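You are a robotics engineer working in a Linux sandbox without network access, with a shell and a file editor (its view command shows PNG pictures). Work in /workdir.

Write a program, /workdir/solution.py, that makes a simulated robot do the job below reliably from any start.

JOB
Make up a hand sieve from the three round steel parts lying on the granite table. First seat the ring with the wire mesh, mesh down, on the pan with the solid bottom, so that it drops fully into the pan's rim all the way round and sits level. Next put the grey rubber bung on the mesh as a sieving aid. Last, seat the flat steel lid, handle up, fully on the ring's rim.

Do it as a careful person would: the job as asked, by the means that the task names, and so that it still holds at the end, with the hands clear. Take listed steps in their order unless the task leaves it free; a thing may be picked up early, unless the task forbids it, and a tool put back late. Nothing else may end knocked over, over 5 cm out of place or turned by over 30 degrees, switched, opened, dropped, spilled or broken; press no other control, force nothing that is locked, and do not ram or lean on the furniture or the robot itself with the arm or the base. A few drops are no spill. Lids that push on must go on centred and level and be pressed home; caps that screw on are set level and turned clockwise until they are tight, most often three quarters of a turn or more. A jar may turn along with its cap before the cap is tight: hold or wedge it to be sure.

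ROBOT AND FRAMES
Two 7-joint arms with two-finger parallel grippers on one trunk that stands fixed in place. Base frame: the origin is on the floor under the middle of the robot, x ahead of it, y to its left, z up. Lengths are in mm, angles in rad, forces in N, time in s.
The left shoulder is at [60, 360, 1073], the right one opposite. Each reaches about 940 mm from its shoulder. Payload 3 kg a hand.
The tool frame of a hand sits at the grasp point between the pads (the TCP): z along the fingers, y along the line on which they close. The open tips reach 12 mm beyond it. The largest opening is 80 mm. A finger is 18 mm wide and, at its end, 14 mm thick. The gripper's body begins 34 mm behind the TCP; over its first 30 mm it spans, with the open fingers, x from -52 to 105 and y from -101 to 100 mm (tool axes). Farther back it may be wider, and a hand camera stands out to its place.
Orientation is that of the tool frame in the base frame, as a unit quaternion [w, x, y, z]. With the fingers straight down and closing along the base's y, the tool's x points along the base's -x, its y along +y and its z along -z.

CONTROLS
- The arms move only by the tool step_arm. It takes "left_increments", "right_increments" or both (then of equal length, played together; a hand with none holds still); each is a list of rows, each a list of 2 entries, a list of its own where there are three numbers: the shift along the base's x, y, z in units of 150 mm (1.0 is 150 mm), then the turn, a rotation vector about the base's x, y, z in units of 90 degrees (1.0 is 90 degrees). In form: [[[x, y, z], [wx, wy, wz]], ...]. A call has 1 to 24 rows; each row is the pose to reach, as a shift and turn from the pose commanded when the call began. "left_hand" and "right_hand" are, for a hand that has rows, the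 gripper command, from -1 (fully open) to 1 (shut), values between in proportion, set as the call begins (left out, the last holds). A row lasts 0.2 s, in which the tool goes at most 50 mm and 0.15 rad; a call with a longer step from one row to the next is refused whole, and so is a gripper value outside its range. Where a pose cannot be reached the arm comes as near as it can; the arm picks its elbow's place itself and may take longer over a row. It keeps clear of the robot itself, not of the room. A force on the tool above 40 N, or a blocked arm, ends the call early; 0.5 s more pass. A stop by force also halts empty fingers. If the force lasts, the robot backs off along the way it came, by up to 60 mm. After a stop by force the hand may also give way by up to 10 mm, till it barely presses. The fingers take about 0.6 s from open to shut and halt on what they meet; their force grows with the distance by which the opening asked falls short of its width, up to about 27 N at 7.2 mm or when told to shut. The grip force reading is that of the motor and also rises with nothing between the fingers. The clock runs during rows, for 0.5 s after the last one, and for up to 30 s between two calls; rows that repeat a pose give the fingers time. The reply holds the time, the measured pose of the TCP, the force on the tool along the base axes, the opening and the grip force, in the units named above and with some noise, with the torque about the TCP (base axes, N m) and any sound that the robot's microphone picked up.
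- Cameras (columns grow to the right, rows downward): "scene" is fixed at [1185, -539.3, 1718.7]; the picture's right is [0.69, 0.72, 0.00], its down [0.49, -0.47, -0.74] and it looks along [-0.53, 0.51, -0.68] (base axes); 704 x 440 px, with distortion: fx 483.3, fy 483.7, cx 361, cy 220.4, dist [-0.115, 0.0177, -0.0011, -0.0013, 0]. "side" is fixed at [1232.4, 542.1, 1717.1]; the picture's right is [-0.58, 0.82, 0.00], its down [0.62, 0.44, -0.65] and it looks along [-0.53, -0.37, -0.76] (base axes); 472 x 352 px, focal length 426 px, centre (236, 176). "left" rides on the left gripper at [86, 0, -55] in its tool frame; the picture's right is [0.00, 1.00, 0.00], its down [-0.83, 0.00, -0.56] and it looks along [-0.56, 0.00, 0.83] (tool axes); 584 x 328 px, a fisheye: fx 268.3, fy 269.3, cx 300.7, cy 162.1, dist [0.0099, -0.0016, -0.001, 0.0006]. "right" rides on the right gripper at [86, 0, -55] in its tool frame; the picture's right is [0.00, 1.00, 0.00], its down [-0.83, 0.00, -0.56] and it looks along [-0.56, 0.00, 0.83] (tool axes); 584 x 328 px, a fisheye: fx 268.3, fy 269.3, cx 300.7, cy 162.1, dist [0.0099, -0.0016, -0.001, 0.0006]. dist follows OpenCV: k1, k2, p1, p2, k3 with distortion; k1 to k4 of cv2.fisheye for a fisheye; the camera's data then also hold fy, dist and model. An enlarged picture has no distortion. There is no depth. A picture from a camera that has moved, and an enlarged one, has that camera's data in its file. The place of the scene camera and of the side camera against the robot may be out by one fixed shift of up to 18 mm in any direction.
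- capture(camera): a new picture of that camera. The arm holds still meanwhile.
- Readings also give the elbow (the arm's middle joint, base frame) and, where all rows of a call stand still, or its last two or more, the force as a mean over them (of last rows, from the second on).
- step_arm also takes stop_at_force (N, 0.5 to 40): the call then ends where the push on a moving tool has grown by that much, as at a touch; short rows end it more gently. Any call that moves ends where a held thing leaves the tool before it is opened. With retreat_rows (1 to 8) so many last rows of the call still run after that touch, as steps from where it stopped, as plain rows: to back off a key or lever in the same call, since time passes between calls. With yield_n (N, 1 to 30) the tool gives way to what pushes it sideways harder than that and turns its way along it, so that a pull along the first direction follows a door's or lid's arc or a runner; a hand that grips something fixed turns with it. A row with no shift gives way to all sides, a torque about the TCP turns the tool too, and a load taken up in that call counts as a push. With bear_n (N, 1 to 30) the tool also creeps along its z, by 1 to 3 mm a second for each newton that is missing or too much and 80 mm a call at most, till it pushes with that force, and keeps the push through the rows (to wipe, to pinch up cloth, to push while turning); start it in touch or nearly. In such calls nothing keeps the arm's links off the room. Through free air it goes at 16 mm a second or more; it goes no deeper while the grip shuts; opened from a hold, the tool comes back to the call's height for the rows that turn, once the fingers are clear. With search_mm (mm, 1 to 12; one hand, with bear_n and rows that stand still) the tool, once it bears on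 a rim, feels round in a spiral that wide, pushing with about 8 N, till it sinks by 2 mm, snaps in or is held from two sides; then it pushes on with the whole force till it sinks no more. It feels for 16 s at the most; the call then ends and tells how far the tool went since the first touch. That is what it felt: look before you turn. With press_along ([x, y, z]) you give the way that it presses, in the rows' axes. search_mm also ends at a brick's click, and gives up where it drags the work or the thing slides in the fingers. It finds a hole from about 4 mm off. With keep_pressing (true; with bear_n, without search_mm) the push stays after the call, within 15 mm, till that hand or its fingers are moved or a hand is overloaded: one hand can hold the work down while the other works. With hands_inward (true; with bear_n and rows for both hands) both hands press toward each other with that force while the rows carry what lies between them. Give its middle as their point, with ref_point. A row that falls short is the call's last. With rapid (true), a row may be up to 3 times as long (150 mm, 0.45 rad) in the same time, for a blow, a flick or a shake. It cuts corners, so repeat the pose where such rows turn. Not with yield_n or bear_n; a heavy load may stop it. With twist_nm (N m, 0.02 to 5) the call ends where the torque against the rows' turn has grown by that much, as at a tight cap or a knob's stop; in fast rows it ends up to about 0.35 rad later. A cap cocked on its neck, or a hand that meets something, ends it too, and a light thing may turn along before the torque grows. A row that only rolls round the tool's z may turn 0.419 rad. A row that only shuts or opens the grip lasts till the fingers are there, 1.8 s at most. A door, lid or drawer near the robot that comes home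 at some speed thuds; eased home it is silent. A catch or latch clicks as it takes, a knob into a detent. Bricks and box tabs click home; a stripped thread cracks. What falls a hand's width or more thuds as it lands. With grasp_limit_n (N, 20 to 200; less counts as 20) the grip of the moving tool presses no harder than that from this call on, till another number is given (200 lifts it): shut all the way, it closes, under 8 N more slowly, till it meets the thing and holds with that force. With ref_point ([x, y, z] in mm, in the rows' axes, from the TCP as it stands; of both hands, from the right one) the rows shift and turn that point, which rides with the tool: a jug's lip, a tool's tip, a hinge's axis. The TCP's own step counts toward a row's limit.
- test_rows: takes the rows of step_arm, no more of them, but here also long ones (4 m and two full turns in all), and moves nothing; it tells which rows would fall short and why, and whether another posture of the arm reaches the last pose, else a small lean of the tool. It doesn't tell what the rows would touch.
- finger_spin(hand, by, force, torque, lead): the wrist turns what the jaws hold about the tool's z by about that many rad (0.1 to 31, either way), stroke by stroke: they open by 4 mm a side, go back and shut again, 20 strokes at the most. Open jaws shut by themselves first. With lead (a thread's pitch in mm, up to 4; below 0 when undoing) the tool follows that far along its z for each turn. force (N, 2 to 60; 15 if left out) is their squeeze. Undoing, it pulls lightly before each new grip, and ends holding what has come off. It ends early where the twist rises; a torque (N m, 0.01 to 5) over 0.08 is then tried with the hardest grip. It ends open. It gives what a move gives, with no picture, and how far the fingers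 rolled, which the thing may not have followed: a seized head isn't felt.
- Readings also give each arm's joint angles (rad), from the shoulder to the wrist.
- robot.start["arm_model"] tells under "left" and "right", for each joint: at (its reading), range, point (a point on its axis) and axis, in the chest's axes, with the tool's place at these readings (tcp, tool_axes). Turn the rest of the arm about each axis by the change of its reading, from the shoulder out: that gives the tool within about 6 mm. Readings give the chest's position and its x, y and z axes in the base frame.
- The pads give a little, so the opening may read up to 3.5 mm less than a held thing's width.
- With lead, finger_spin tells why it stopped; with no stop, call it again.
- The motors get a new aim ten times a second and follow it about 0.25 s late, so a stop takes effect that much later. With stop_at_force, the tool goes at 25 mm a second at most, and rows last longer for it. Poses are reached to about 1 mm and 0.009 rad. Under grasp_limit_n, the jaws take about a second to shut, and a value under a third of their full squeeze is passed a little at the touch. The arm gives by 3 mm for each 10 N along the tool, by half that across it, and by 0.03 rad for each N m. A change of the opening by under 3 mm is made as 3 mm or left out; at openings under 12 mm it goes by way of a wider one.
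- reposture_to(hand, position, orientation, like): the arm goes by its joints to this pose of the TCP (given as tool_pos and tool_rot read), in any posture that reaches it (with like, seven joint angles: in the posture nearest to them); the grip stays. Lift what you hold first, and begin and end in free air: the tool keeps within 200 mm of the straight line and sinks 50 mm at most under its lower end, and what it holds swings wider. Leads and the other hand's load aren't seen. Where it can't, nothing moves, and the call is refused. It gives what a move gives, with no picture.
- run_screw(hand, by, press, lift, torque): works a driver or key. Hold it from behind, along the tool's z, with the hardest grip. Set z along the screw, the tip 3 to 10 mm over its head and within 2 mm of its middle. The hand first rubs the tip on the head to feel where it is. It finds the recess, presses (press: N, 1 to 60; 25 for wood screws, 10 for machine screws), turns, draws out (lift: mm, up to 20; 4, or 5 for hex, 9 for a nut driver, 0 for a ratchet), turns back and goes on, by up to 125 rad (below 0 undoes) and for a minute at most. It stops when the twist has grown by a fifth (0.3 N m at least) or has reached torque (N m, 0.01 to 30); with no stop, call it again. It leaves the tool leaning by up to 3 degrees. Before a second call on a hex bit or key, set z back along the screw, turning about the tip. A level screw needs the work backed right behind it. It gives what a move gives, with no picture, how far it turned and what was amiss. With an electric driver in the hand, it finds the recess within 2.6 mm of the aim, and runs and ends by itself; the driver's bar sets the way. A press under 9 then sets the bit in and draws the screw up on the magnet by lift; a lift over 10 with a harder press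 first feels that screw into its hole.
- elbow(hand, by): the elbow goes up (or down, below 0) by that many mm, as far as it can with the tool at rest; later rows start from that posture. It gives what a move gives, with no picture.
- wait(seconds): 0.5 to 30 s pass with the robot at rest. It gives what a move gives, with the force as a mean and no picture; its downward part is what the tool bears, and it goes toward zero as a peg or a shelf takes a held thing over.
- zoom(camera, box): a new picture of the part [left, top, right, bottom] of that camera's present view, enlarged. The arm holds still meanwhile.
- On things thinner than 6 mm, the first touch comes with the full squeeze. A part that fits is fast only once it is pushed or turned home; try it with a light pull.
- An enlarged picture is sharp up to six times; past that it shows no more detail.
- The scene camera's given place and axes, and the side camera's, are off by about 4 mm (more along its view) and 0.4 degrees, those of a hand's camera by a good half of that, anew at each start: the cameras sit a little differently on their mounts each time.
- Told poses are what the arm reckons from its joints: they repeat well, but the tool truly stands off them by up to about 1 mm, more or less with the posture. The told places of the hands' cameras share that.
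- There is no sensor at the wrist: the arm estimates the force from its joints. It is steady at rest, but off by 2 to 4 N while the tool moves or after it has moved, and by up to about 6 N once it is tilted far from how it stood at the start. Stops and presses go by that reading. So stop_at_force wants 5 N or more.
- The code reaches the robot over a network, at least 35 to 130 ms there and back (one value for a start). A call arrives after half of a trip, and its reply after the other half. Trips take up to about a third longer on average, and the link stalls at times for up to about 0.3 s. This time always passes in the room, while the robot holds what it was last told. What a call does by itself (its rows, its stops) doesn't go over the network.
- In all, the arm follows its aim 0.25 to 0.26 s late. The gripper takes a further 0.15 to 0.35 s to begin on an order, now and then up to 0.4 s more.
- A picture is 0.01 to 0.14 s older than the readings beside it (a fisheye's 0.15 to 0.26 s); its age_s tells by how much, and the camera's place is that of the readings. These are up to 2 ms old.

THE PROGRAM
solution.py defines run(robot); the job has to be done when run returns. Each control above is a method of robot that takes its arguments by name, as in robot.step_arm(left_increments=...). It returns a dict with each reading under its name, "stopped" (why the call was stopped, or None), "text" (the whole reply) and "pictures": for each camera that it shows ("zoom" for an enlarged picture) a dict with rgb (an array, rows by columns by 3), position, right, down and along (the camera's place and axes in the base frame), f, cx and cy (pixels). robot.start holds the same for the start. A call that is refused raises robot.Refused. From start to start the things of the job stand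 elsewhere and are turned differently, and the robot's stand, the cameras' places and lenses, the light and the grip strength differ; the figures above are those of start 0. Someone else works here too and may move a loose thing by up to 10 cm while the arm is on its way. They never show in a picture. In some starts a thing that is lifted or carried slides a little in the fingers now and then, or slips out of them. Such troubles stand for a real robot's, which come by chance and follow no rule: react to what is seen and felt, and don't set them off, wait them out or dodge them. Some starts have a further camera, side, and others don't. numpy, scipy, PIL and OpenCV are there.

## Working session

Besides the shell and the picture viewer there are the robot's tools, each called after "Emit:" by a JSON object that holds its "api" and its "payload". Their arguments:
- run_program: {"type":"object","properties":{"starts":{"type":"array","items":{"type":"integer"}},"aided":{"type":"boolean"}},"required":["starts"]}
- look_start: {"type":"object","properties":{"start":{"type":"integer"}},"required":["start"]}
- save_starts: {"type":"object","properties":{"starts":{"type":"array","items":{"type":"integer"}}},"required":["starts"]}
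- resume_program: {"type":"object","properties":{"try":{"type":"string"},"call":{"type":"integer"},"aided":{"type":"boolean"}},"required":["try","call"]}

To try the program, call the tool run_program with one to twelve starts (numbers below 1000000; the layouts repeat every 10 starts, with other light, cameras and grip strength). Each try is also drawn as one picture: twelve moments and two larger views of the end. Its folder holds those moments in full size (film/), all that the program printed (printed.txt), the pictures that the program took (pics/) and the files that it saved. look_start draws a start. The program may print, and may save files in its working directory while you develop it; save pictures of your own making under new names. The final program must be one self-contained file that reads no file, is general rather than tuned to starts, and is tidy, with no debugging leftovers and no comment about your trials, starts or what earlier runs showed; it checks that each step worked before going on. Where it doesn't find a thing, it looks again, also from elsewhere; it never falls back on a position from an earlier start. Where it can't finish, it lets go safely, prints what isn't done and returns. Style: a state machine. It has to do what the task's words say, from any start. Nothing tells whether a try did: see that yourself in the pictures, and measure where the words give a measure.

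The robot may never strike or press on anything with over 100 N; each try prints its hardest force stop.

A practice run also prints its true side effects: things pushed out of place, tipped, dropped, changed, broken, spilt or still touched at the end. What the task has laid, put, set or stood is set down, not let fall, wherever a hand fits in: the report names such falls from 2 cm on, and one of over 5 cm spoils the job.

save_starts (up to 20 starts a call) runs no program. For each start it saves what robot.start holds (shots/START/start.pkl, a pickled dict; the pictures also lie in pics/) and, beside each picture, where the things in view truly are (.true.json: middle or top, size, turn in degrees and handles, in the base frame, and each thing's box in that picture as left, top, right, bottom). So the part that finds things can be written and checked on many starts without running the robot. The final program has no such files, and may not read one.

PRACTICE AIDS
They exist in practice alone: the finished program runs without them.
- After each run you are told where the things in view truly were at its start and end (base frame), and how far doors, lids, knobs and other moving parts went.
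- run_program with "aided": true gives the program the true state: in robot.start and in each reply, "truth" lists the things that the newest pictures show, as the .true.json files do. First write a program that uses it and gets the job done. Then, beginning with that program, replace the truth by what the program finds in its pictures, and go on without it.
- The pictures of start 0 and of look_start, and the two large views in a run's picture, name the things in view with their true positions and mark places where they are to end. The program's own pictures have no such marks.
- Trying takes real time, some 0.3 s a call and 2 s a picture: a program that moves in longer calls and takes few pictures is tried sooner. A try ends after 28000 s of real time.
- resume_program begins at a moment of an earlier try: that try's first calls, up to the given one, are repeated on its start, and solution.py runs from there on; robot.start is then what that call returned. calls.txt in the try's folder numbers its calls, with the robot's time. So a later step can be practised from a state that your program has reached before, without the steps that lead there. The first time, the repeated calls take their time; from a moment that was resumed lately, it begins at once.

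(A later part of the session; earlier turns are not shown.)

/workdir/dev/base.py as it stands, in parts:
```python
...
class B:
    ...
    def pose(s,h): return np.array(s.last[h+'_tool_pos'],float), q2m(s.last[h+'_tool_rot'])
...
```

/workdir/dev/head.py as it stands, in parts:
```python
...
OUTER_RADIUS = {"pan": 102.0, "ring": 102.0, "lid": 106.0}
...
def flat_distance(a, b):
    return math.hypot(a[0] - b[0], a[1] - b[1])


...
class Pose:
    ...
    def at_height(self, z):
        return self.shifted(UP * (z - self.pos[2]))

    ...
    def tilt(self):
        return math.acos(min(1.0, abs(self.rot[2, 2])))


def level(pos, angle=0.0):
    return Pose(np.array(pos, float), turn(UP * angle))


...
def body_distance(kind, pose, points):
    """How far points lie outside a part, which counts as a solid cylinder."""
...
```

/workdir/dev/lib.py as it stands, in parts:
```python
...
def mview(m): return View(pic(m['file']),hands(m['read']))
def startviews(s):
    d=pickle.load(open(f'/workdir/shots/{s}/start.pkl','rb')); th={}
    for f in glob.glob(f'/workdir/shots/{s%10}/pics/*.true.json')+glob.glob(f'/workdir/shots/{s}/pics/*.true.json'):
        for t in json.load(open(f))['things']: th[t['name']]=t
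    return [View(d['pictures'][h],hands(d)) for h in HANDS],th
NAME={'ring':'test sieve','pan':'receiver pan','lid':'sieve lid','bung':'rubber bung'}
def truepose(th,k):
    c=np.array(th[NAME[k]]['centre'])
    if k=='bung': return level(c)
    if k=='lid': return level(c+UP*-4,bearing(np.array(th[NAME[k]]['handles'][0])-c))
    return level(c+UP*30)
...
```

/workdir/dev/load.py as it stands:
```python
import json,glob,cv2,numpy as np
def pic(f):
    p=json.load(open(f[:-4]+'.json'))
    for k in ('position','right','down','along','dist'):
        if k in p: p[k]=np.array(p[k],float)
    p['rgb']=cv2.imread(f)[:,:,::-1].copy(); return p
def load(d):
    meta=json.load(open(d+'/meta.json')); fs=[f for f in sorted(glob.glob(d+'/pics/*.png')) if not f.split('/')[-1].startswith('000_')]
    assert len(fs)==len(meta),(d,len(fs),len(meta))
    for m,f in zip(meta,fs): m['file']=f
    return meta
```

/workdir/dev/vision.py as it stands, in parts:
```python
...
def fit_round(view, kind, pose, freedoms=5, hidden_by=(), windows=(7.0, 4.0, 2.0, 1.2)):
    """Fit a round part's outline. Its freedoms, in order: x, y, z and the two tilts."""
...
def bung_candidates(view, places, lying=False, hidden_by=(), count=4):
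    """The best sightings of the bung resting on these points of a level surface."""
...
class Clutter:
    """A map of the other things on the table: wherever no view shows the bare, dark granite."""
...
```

View /workdir/v/a.png

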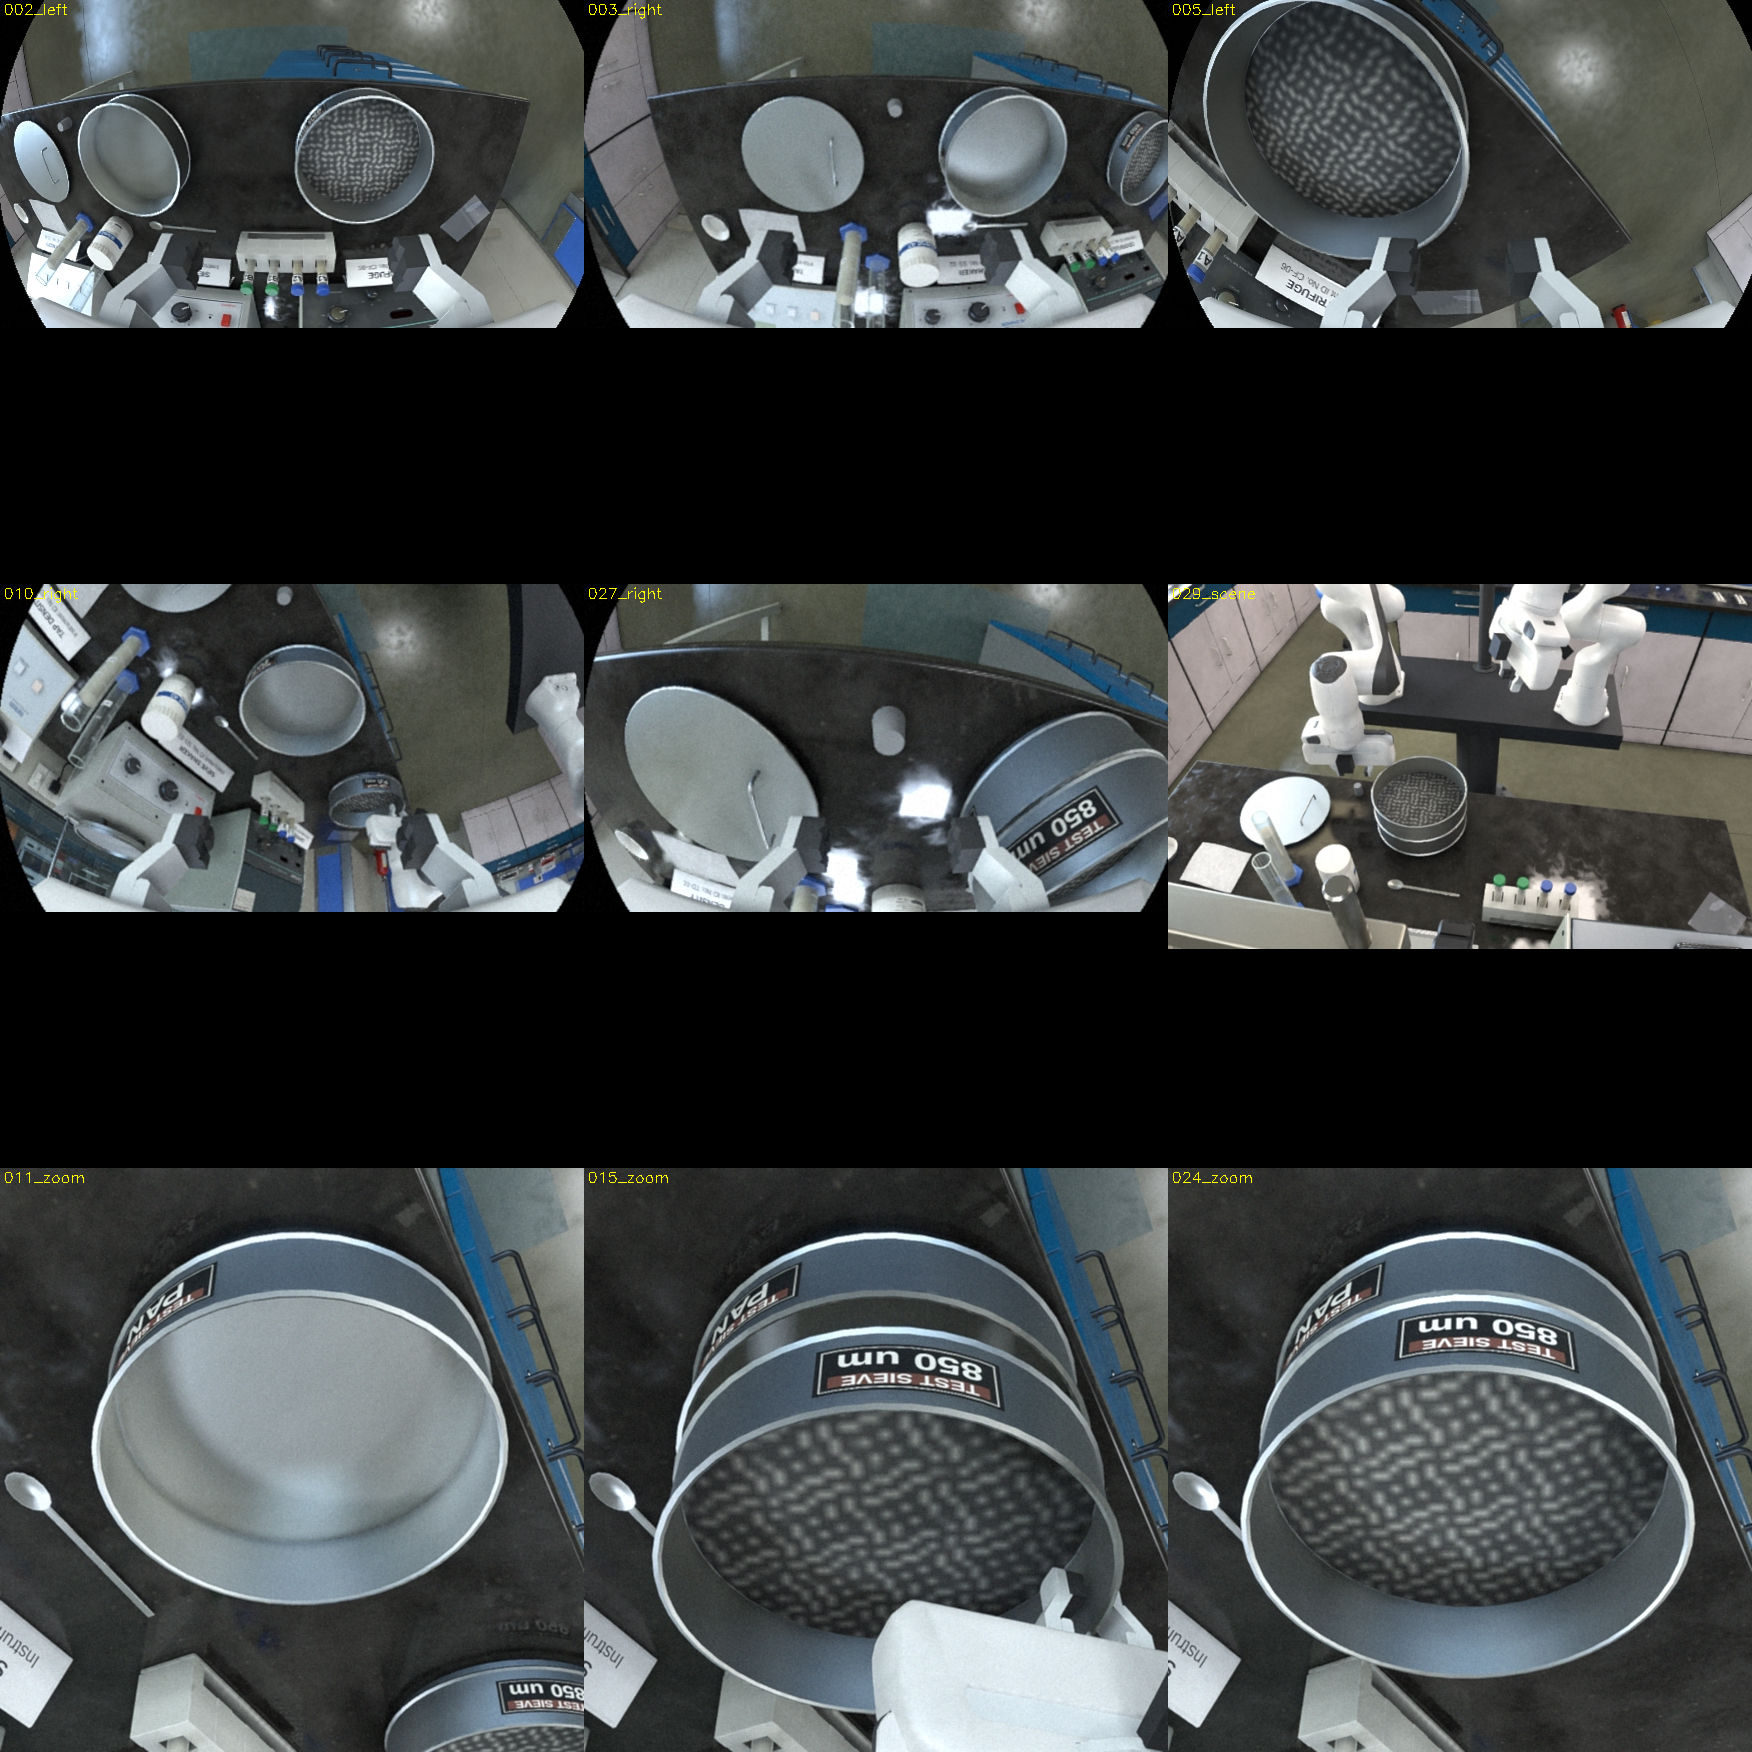

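```bash
cd /workdir/dev; cat > t2.py <<'E'
from lib import *
M=load('/workdir/runs/007_start4')
def show(s): 
    a=s.pose.axis; return f"{np.round(s.pose.pos,1)} tilt({math.degrees(a[0]):.2f},{math.degrees(a[1]):.2f}) s{s.support:.2f}"
for i,k,p in ((0,'ring',(698,330,930)),(0,'pan',(695,-45,930)),(1,'pan',(695,-45,930)),(1,'lid',(720,-370,882)),(2,'ring',(698,330,930)),(3,'pan',(695,-45,930)),(4,'pan',(695,-45,930)),(5,'ring',(694,-44,1004)),(6,'ring',(695,-45,982)),(7,'ring',(695,-45,982)),(8,'lid',(720,-370,882))):
    v=mview(M[i]); 
    for fr in (2,3,5):
        t=time.time(); s=fit_round(v,k,level(p),fr); print(i,k,fr,show(s),f'{time.time()-t:.2f}s')
E
python3 t2.py
cat > t3.py <<'E'
from lib import *
for s in range(20):
    V,th=startviews(s); t0=time.time(); line=f'{s:2d}'
    parts=[(k,truepose(th,k)) for k in ('pan','ring','lid')]; b=truepose(th,'bung')
    grid=np.mgrid[560:900:3.0,-560:560:3.0,870:871].reshape(3,-1).T
    grid=grid[np.min([body_distance(k,p.at_height(880),grid) for k,p in parts],axis=0)>9]
    for v in V:
        c=bung_candidates(v,grid,hidden_by=parts)
        line+=' | '+' '.join(f"{'*' if flat_distance(x.pose.pos,b.pos)<12 else ''}{x.support:.2f}({x.pose.pos[0]:.0f},{x.pose.pos[1]:.0f})" for x in c[:3])
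    print(line,b.pos[:2],f'{time.time()-t0:.1f}s')
E
python3 t3.py
```

```text
0 ring 2 [700.5 324.6 930. ] tilt(0.00,0.00) s0.63 0.01s
0 ring 3 [699.7 322.9 934.5] tilt(0.00,0.00) s1.00 0.01s
0 ring 5 [699.5 323.2 934.6] tilt(-0.18,0.56) s0.99 0.01s
0 pan 2 [696.3 -51.5 930. ] tilt(0.00,0.00) s0.71 0.01s
0 pan 3 [695.1 -49.1 934.3] tilt(0.00,0.00) s0.99 0.01s
0 pan 5 [694.8 -48.7 935. ] tilt(-0.10,-0.40) s1.00 0.01s
1 pan 2 [694.8 -46.3 930. ] tilt(0.00,0.00) s0.96 0.01s
1 pan 3 [695.  -45.8 929.1] tilt(0.00,0.00) s0.97 0.01s
1 pan 5 [694.8 -46.2 930. ] tilt(0.49,0.45) s0.98 0.01s
1 lid 2 [ 716.9 -369.   882. ] tilt(0.00,0.00) s1.00 0.01s
1 lid 3 [ 716.7 -368.9  882.4] tilt(0.00,0.00) s1.00 0.01s
1 lid 5 [ 716.2 -368.9  883.3] tilt(0.06,-0.71) s1.00 0.01s
2 ring 2 [700.3 328.4 930. ] tilt(0.00,0.00) s0.84 0.01s
2 ring 3 [700.  328.7 931.8] tilt(0.00,0.00) s1.00 0.01s
2 ring 5 [700.1 328.8 931.6] tilt(-0.12,0.10) s1.00 0.01s
3 pan 2 [691.9 -46.8 930. ] tilt(0.00,0.00) s0.76 0.01s
3 pan 3 [692.8 -45.4 926.3] tilt(0.00,0.00) s0.96 0.01s
3 pan 5 [692.5 -45.9 927.5] tilt(0.47,0.80) s1.00 0.01s
4 pan 2 [691.4 -46.7 930. ] tilt(0.00,0.00) s0.99 0.01s
4 pan 3 [691.3 -46.8 930.1] tilt(0.00,0.00) s0.99 0.01s
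4 pan 5 [691.4 -47.1 930.5] tilt(0.40,0.04) s1.00 0.01s
5 ring 2 [ 690.6  -45.4 1004. ] tilt(0.00,0.00) s0.74 0.01s
5 ring 3 [ 691.5  -44.4 1002.1] tilt(0.00,0.00) s0.82 0.01s
5 ring 5 [ 691.   -45.4 1003.9] tilt(0.93,0.25) s0.97 0.01s
6 ring 2 [692.  -46.6 982. ] tilt(0.00,0.00) s0.89 0.01s
6 ring 3 [692.5 -46.1 980.8] tilt(0.00,0.00) s0.91 0.01s
6 ring 5 [692.3 -46.7 981.9] tilt(0.60,0.29) s0.95 0.01s
7 ring 2 [691.7 -46.7 982. ] tilt(0.00,0.00) s0.87 0.01s
7 ring 3 [692.  -46.1 981.2] tilt(0.00,0.00) s0.91 0.01s
7 ring 5 [692.  -46.5 981.8] tilt(0.47,0.26) s0.91 0.01s
8 lid 2 [ 717.9 -367.3  882. ] tilt(0.00,0.00) s0.86 0.01s
8 lid 3 [ 718.7 -369.5  879.7] tilt(0.00,0.00) s0.91 0.01s
8 lid 5 [ 717.6 -367.4  881.6] tilt(0.58,-0.39) s0.90 0.01s
 0 | *0.65(674,-120) 0.49(566,-272) 0.45(614,-460) | *0.78(672,-116) 0.44(618,82) 0.37(868,-22) [ 673. -115.] 0.5s
 1 | *0.59(787,-166) 0.50(762,272) 0.45(721,279) | *0.76(784,-175) 0.47(867,-64) 0.46(860,-143) [ 784. -171.] 0.4s
 2 | *0.63(699,-249) 0.58(875,-191) 0.55(881,-200) | *0.67(698,-256) 0.54(884,-195) 0.53(870,536) [ 701. -255.] 0.4s
 3 | *0.54(718,-175) 0.51(598,-80) 0.50(608,-114) | *0.76(718,-174) 0.54(564,-325) 0.48(573,-339) [ 720. -173.] 0.4s
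 4 | *0.63(633,-222) 0.63(874,-196) 0.59(884,-206) | *0.75(632,-216) 0.55(870,542) 0.53(888,-296) [ 633. -217.] 0.4s
 5 | 0.59(828,-146) 0.56(822,-133) 0.54(886,345) | *0.78(726,-118) 0.64(864,-550) 0.56(853,390) [ 726. -114.] 0.4s
 6 | *0.57(849,-127) 0.52(618,-146) 0.49(607,-98) | *0.71(846,-121) 0.45(562,-322) 0.44(570,-338) [ 847. -120.] 0.4s
 7 | 0.65(794,307) *0.63(651,-66) 0.50(875,-523) | *0.80(650,-70) 0.53(893,-96) 0.51(896,-510) [649. -66.] 0.4s
 8 | *0.53(690,-165) 0.53(567,-323) 0.50(874,178) | *0.75(693,-167) 0.59(886,-248) 0.53(571,32) [ 694. -165.] 0.4s
 9 | *0.52(730,-297) 0.47(559,-330) 0.45(610,-514) | *0.63(726,-297) 0.45(768,-120) 0.45(862,-153) [ 730. -292.] 0.4s
10 | *0.61(676,-121) 0.47(591,-95) 0.45(597,-119) | *0.75(675,-116) 0.52(614,-562) 0.49(576,-305) [ 673. -115.] 0.5s
11 | *0.71(781,-171) 0.51(616,-244) 0.43(610,-437) | *0.82(786,-173) 0.48(583,-557) 0.45(558,-314) [ 784. -171.] 0.4s
12 | *0.69(703,-258) 0.57(716,217) 0.52(884,290) | *0.79(704,-253) 0.61(895,-294) 0.57(886,-189) [ 701. -255.] 0.4s
13 | *0.63(722,-176) 0.51(618,-238) 0.43(606,-428) | *0.80(720,-171) 0.48(606,-562) 0.45(579,-562) [ 720. -173.] 0.4s
14 | 0.58(892,-210) 0.57(881,-195) 0.57(565,-334) | *0.73(635,-220) 0.60(894,-198) 0.56(880,549) [ 633. -217.] 0.4s
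15 | 0.70(731,-132) 0.61(902,-255) 0.57(835,-163) | *0.78(724,-115) 0.54(852,-540) 0.50(829,-143) [ 726. -114.] 0.4s
16 | 0.52(612,-247) 0.49(615,-261) 0.48(570,-37) | *0.74(846,-123) 0.42(786,-67) 0.41(560,-366) [ 847. -120.] 0.4s
17 | *0.68(644,-69) 0.53(876,390) 0.51(879,224) | *0.80(652,-66) 0.54(886,-92) 0.53(895,-503) [649. -66.] 0.5s
18 | *0.68(698,-170) 0.59(883,-149) 0.56(586,-201) | *0.85(693,-168) 0.57(758,-168) 0.53(893,-246) [ 694. -165.] 0.4s
19 | *0.52(728,-288) 0.52(561,-129) 0.51(573,-164) | *0.60(730,-292) 0.51(804,-106) 0.49(617,50) [ 730. -292.] 0.5s
```

```bash
cd /workdir/dev; cat > t4.py <<'E'
from lib import *
ims=[]
def drawc(c,parts,th):
    im=np.dstack([c.taken*255]*3).astype(np.uint8); im[...,0]=np.maximum(im[...,0],np.clip(c.room*2,0,120)).astype(np.uint8)
    f=lambda p:(int((p[1]-c.corner[1])/4),int((p[0]-c.corner[0])/4))
    for k,p in parts: cv2.circle(im,f(p.pos),int(OUTER_RADIUS.get(k,11)/4),(0,255,0),1)
    for n,t in th.items():
        if 'centre' in t and n not in NAME.values(): cv2.circle(im,f(t['centre']),int(min(t['size'][:2])/8),(0,0,255),1)
    return cv2.copyMakeBorder(im,0,240-im.shape[0],0,420-im.shape[1],0)
for s in list(range(11)):
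    V,th=startviews(s); parts=[(k,truepose(th,k)) for k in ('pan','ring','lid','bung')]
    t=time.time(); c=Clutter(V,parts,870.); ims.append(drawc(c,parts,th))
M=load('/workdir/runs/007_start4'); V,th=startviews(4); parts=[(k,truepose(th,k)) for k in ('pan','ring','lid','bung')]
ims.append(drawc(Clutter([mview(M[0]),mview(M[1])],parts,870.),parts,th))
print(time.time()-t)
cv2.imwrite('/workdir/v/a.png',np.vstack([np.hstack(ims[r:r+3]) for r in range(0,12,3)]))
E
python3 t4.py
```

```text
Traceback (most recent call last):
  File "/workdir/dev/t4.py", line 12, in <module>
    t=time.time(); c=Clutter(V,parts,870.); ims.append(drawc(c,parts,th))
                                                       ~~~~~^^^^^^^^^^^^
  File "/workdir/dev/t4.py", line 8, in drawc
    if 'centre' in t and n not in NAME.values(): cv2.circle(im,f(t['centre']),int(min(t['size'][:2])/8),(0,0,255),1)
                                                                                      ~^^^^^^^^
KeyError: 'size'
```

View /workdir/v/a.png

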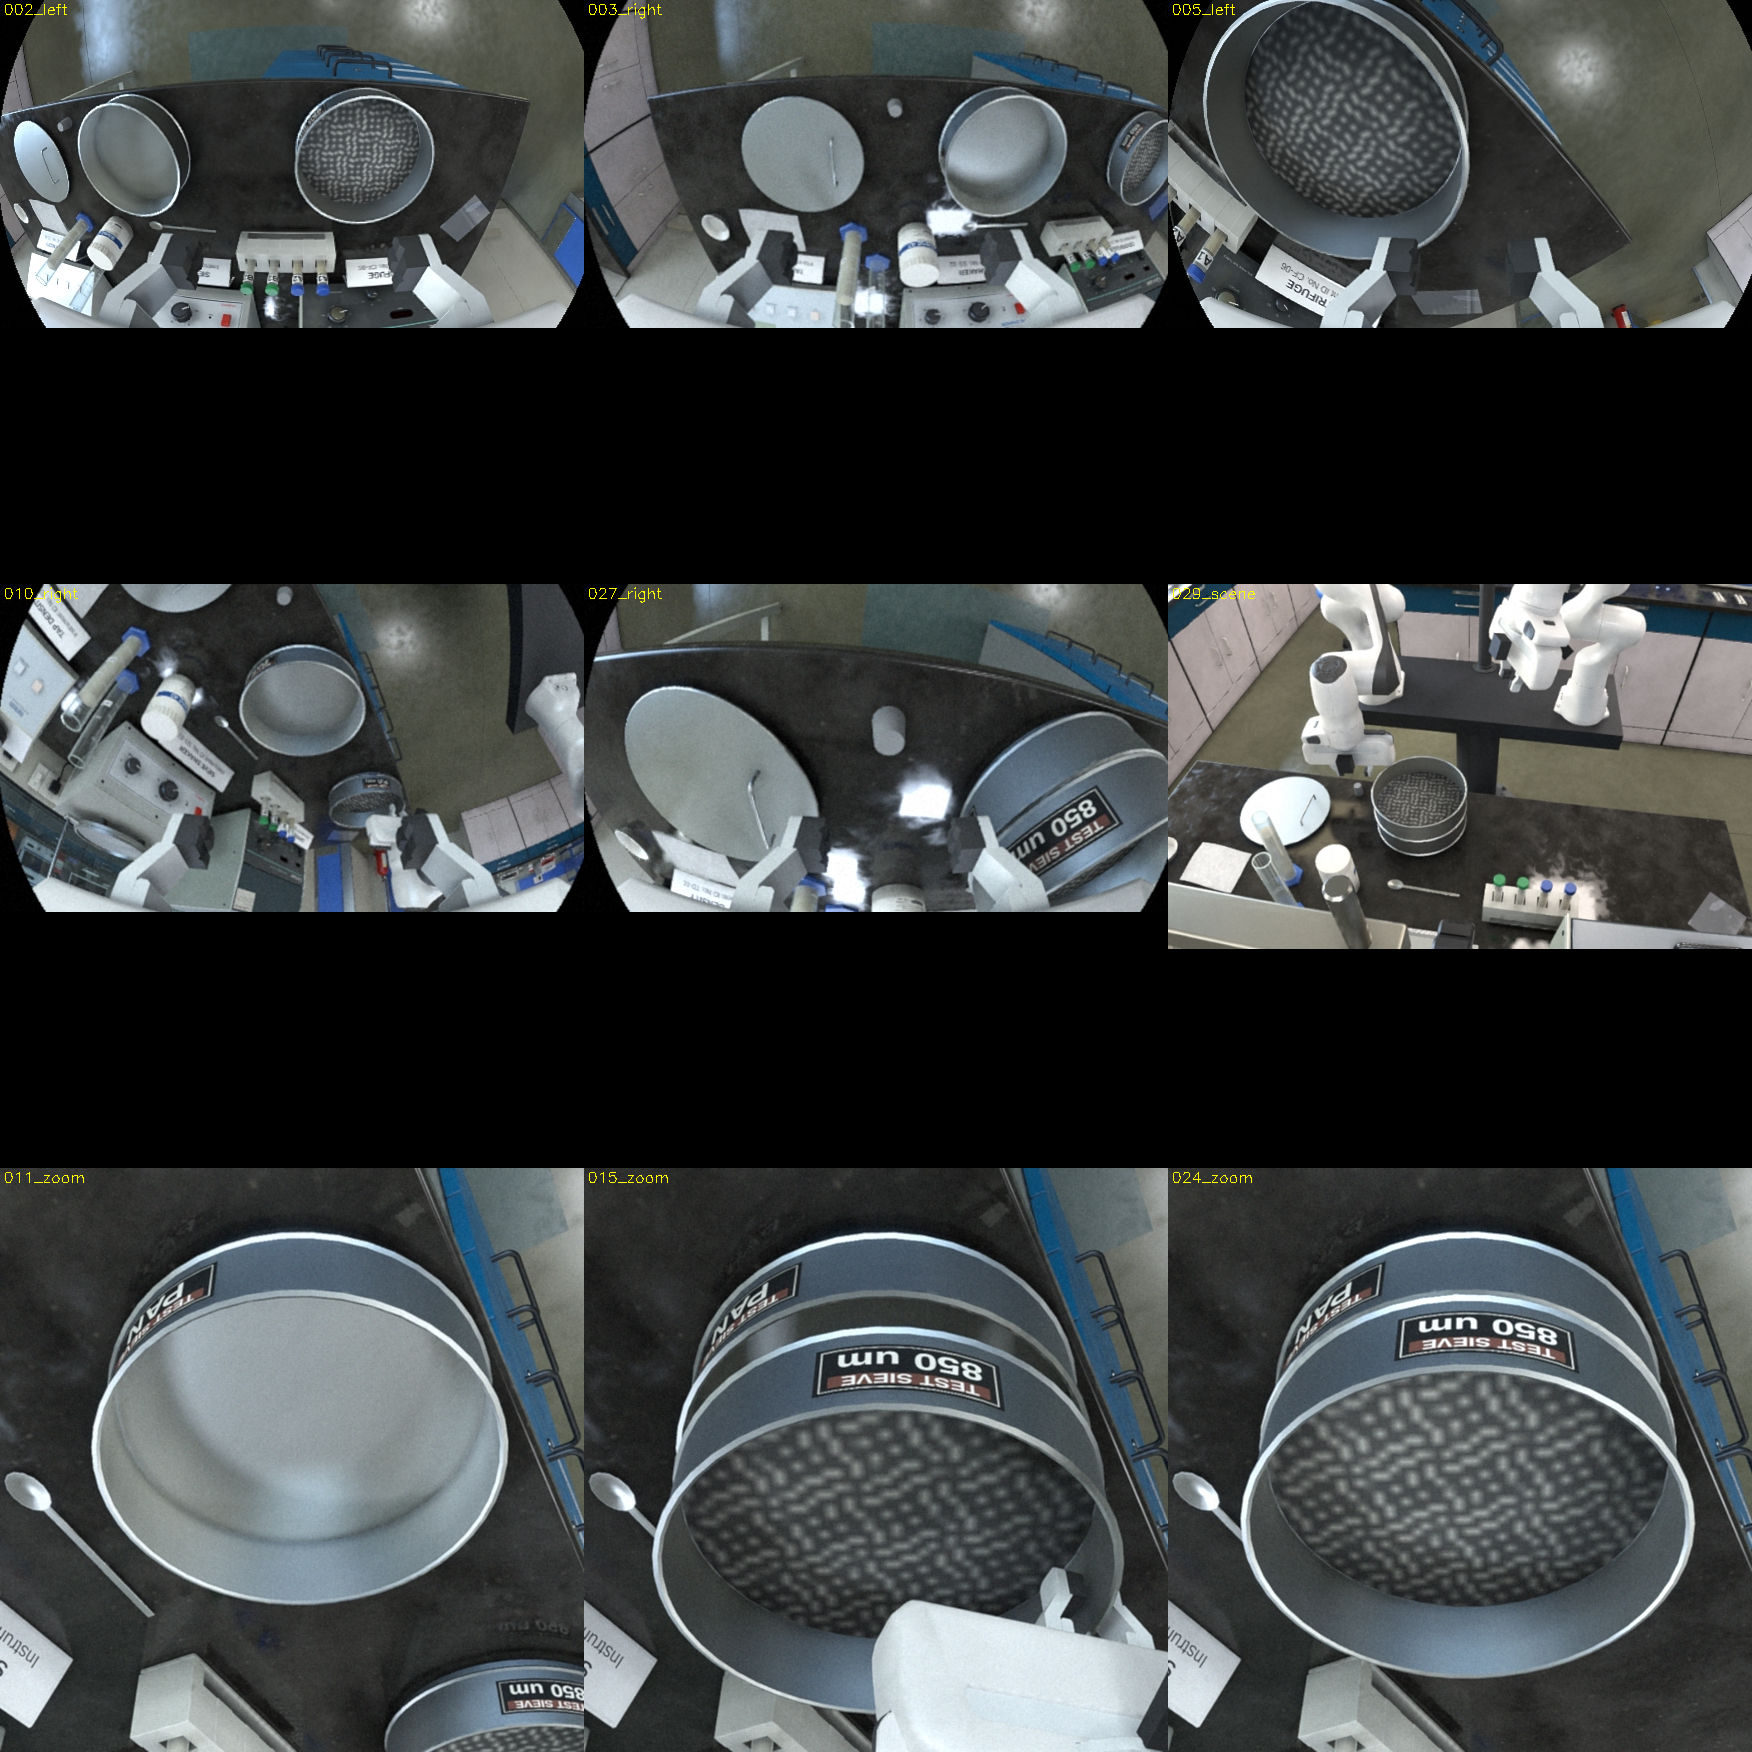

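```bash
cd /workdir/dev; sed -i "s/if 'centre' in t and n not in/if 'centre' in t and 'size' in t and n not in/; s#v/a.png#v/c.png#" t4.py; rm -f ../v/a.png; python3 t4.py
```

```text
0.7267334461212158
```

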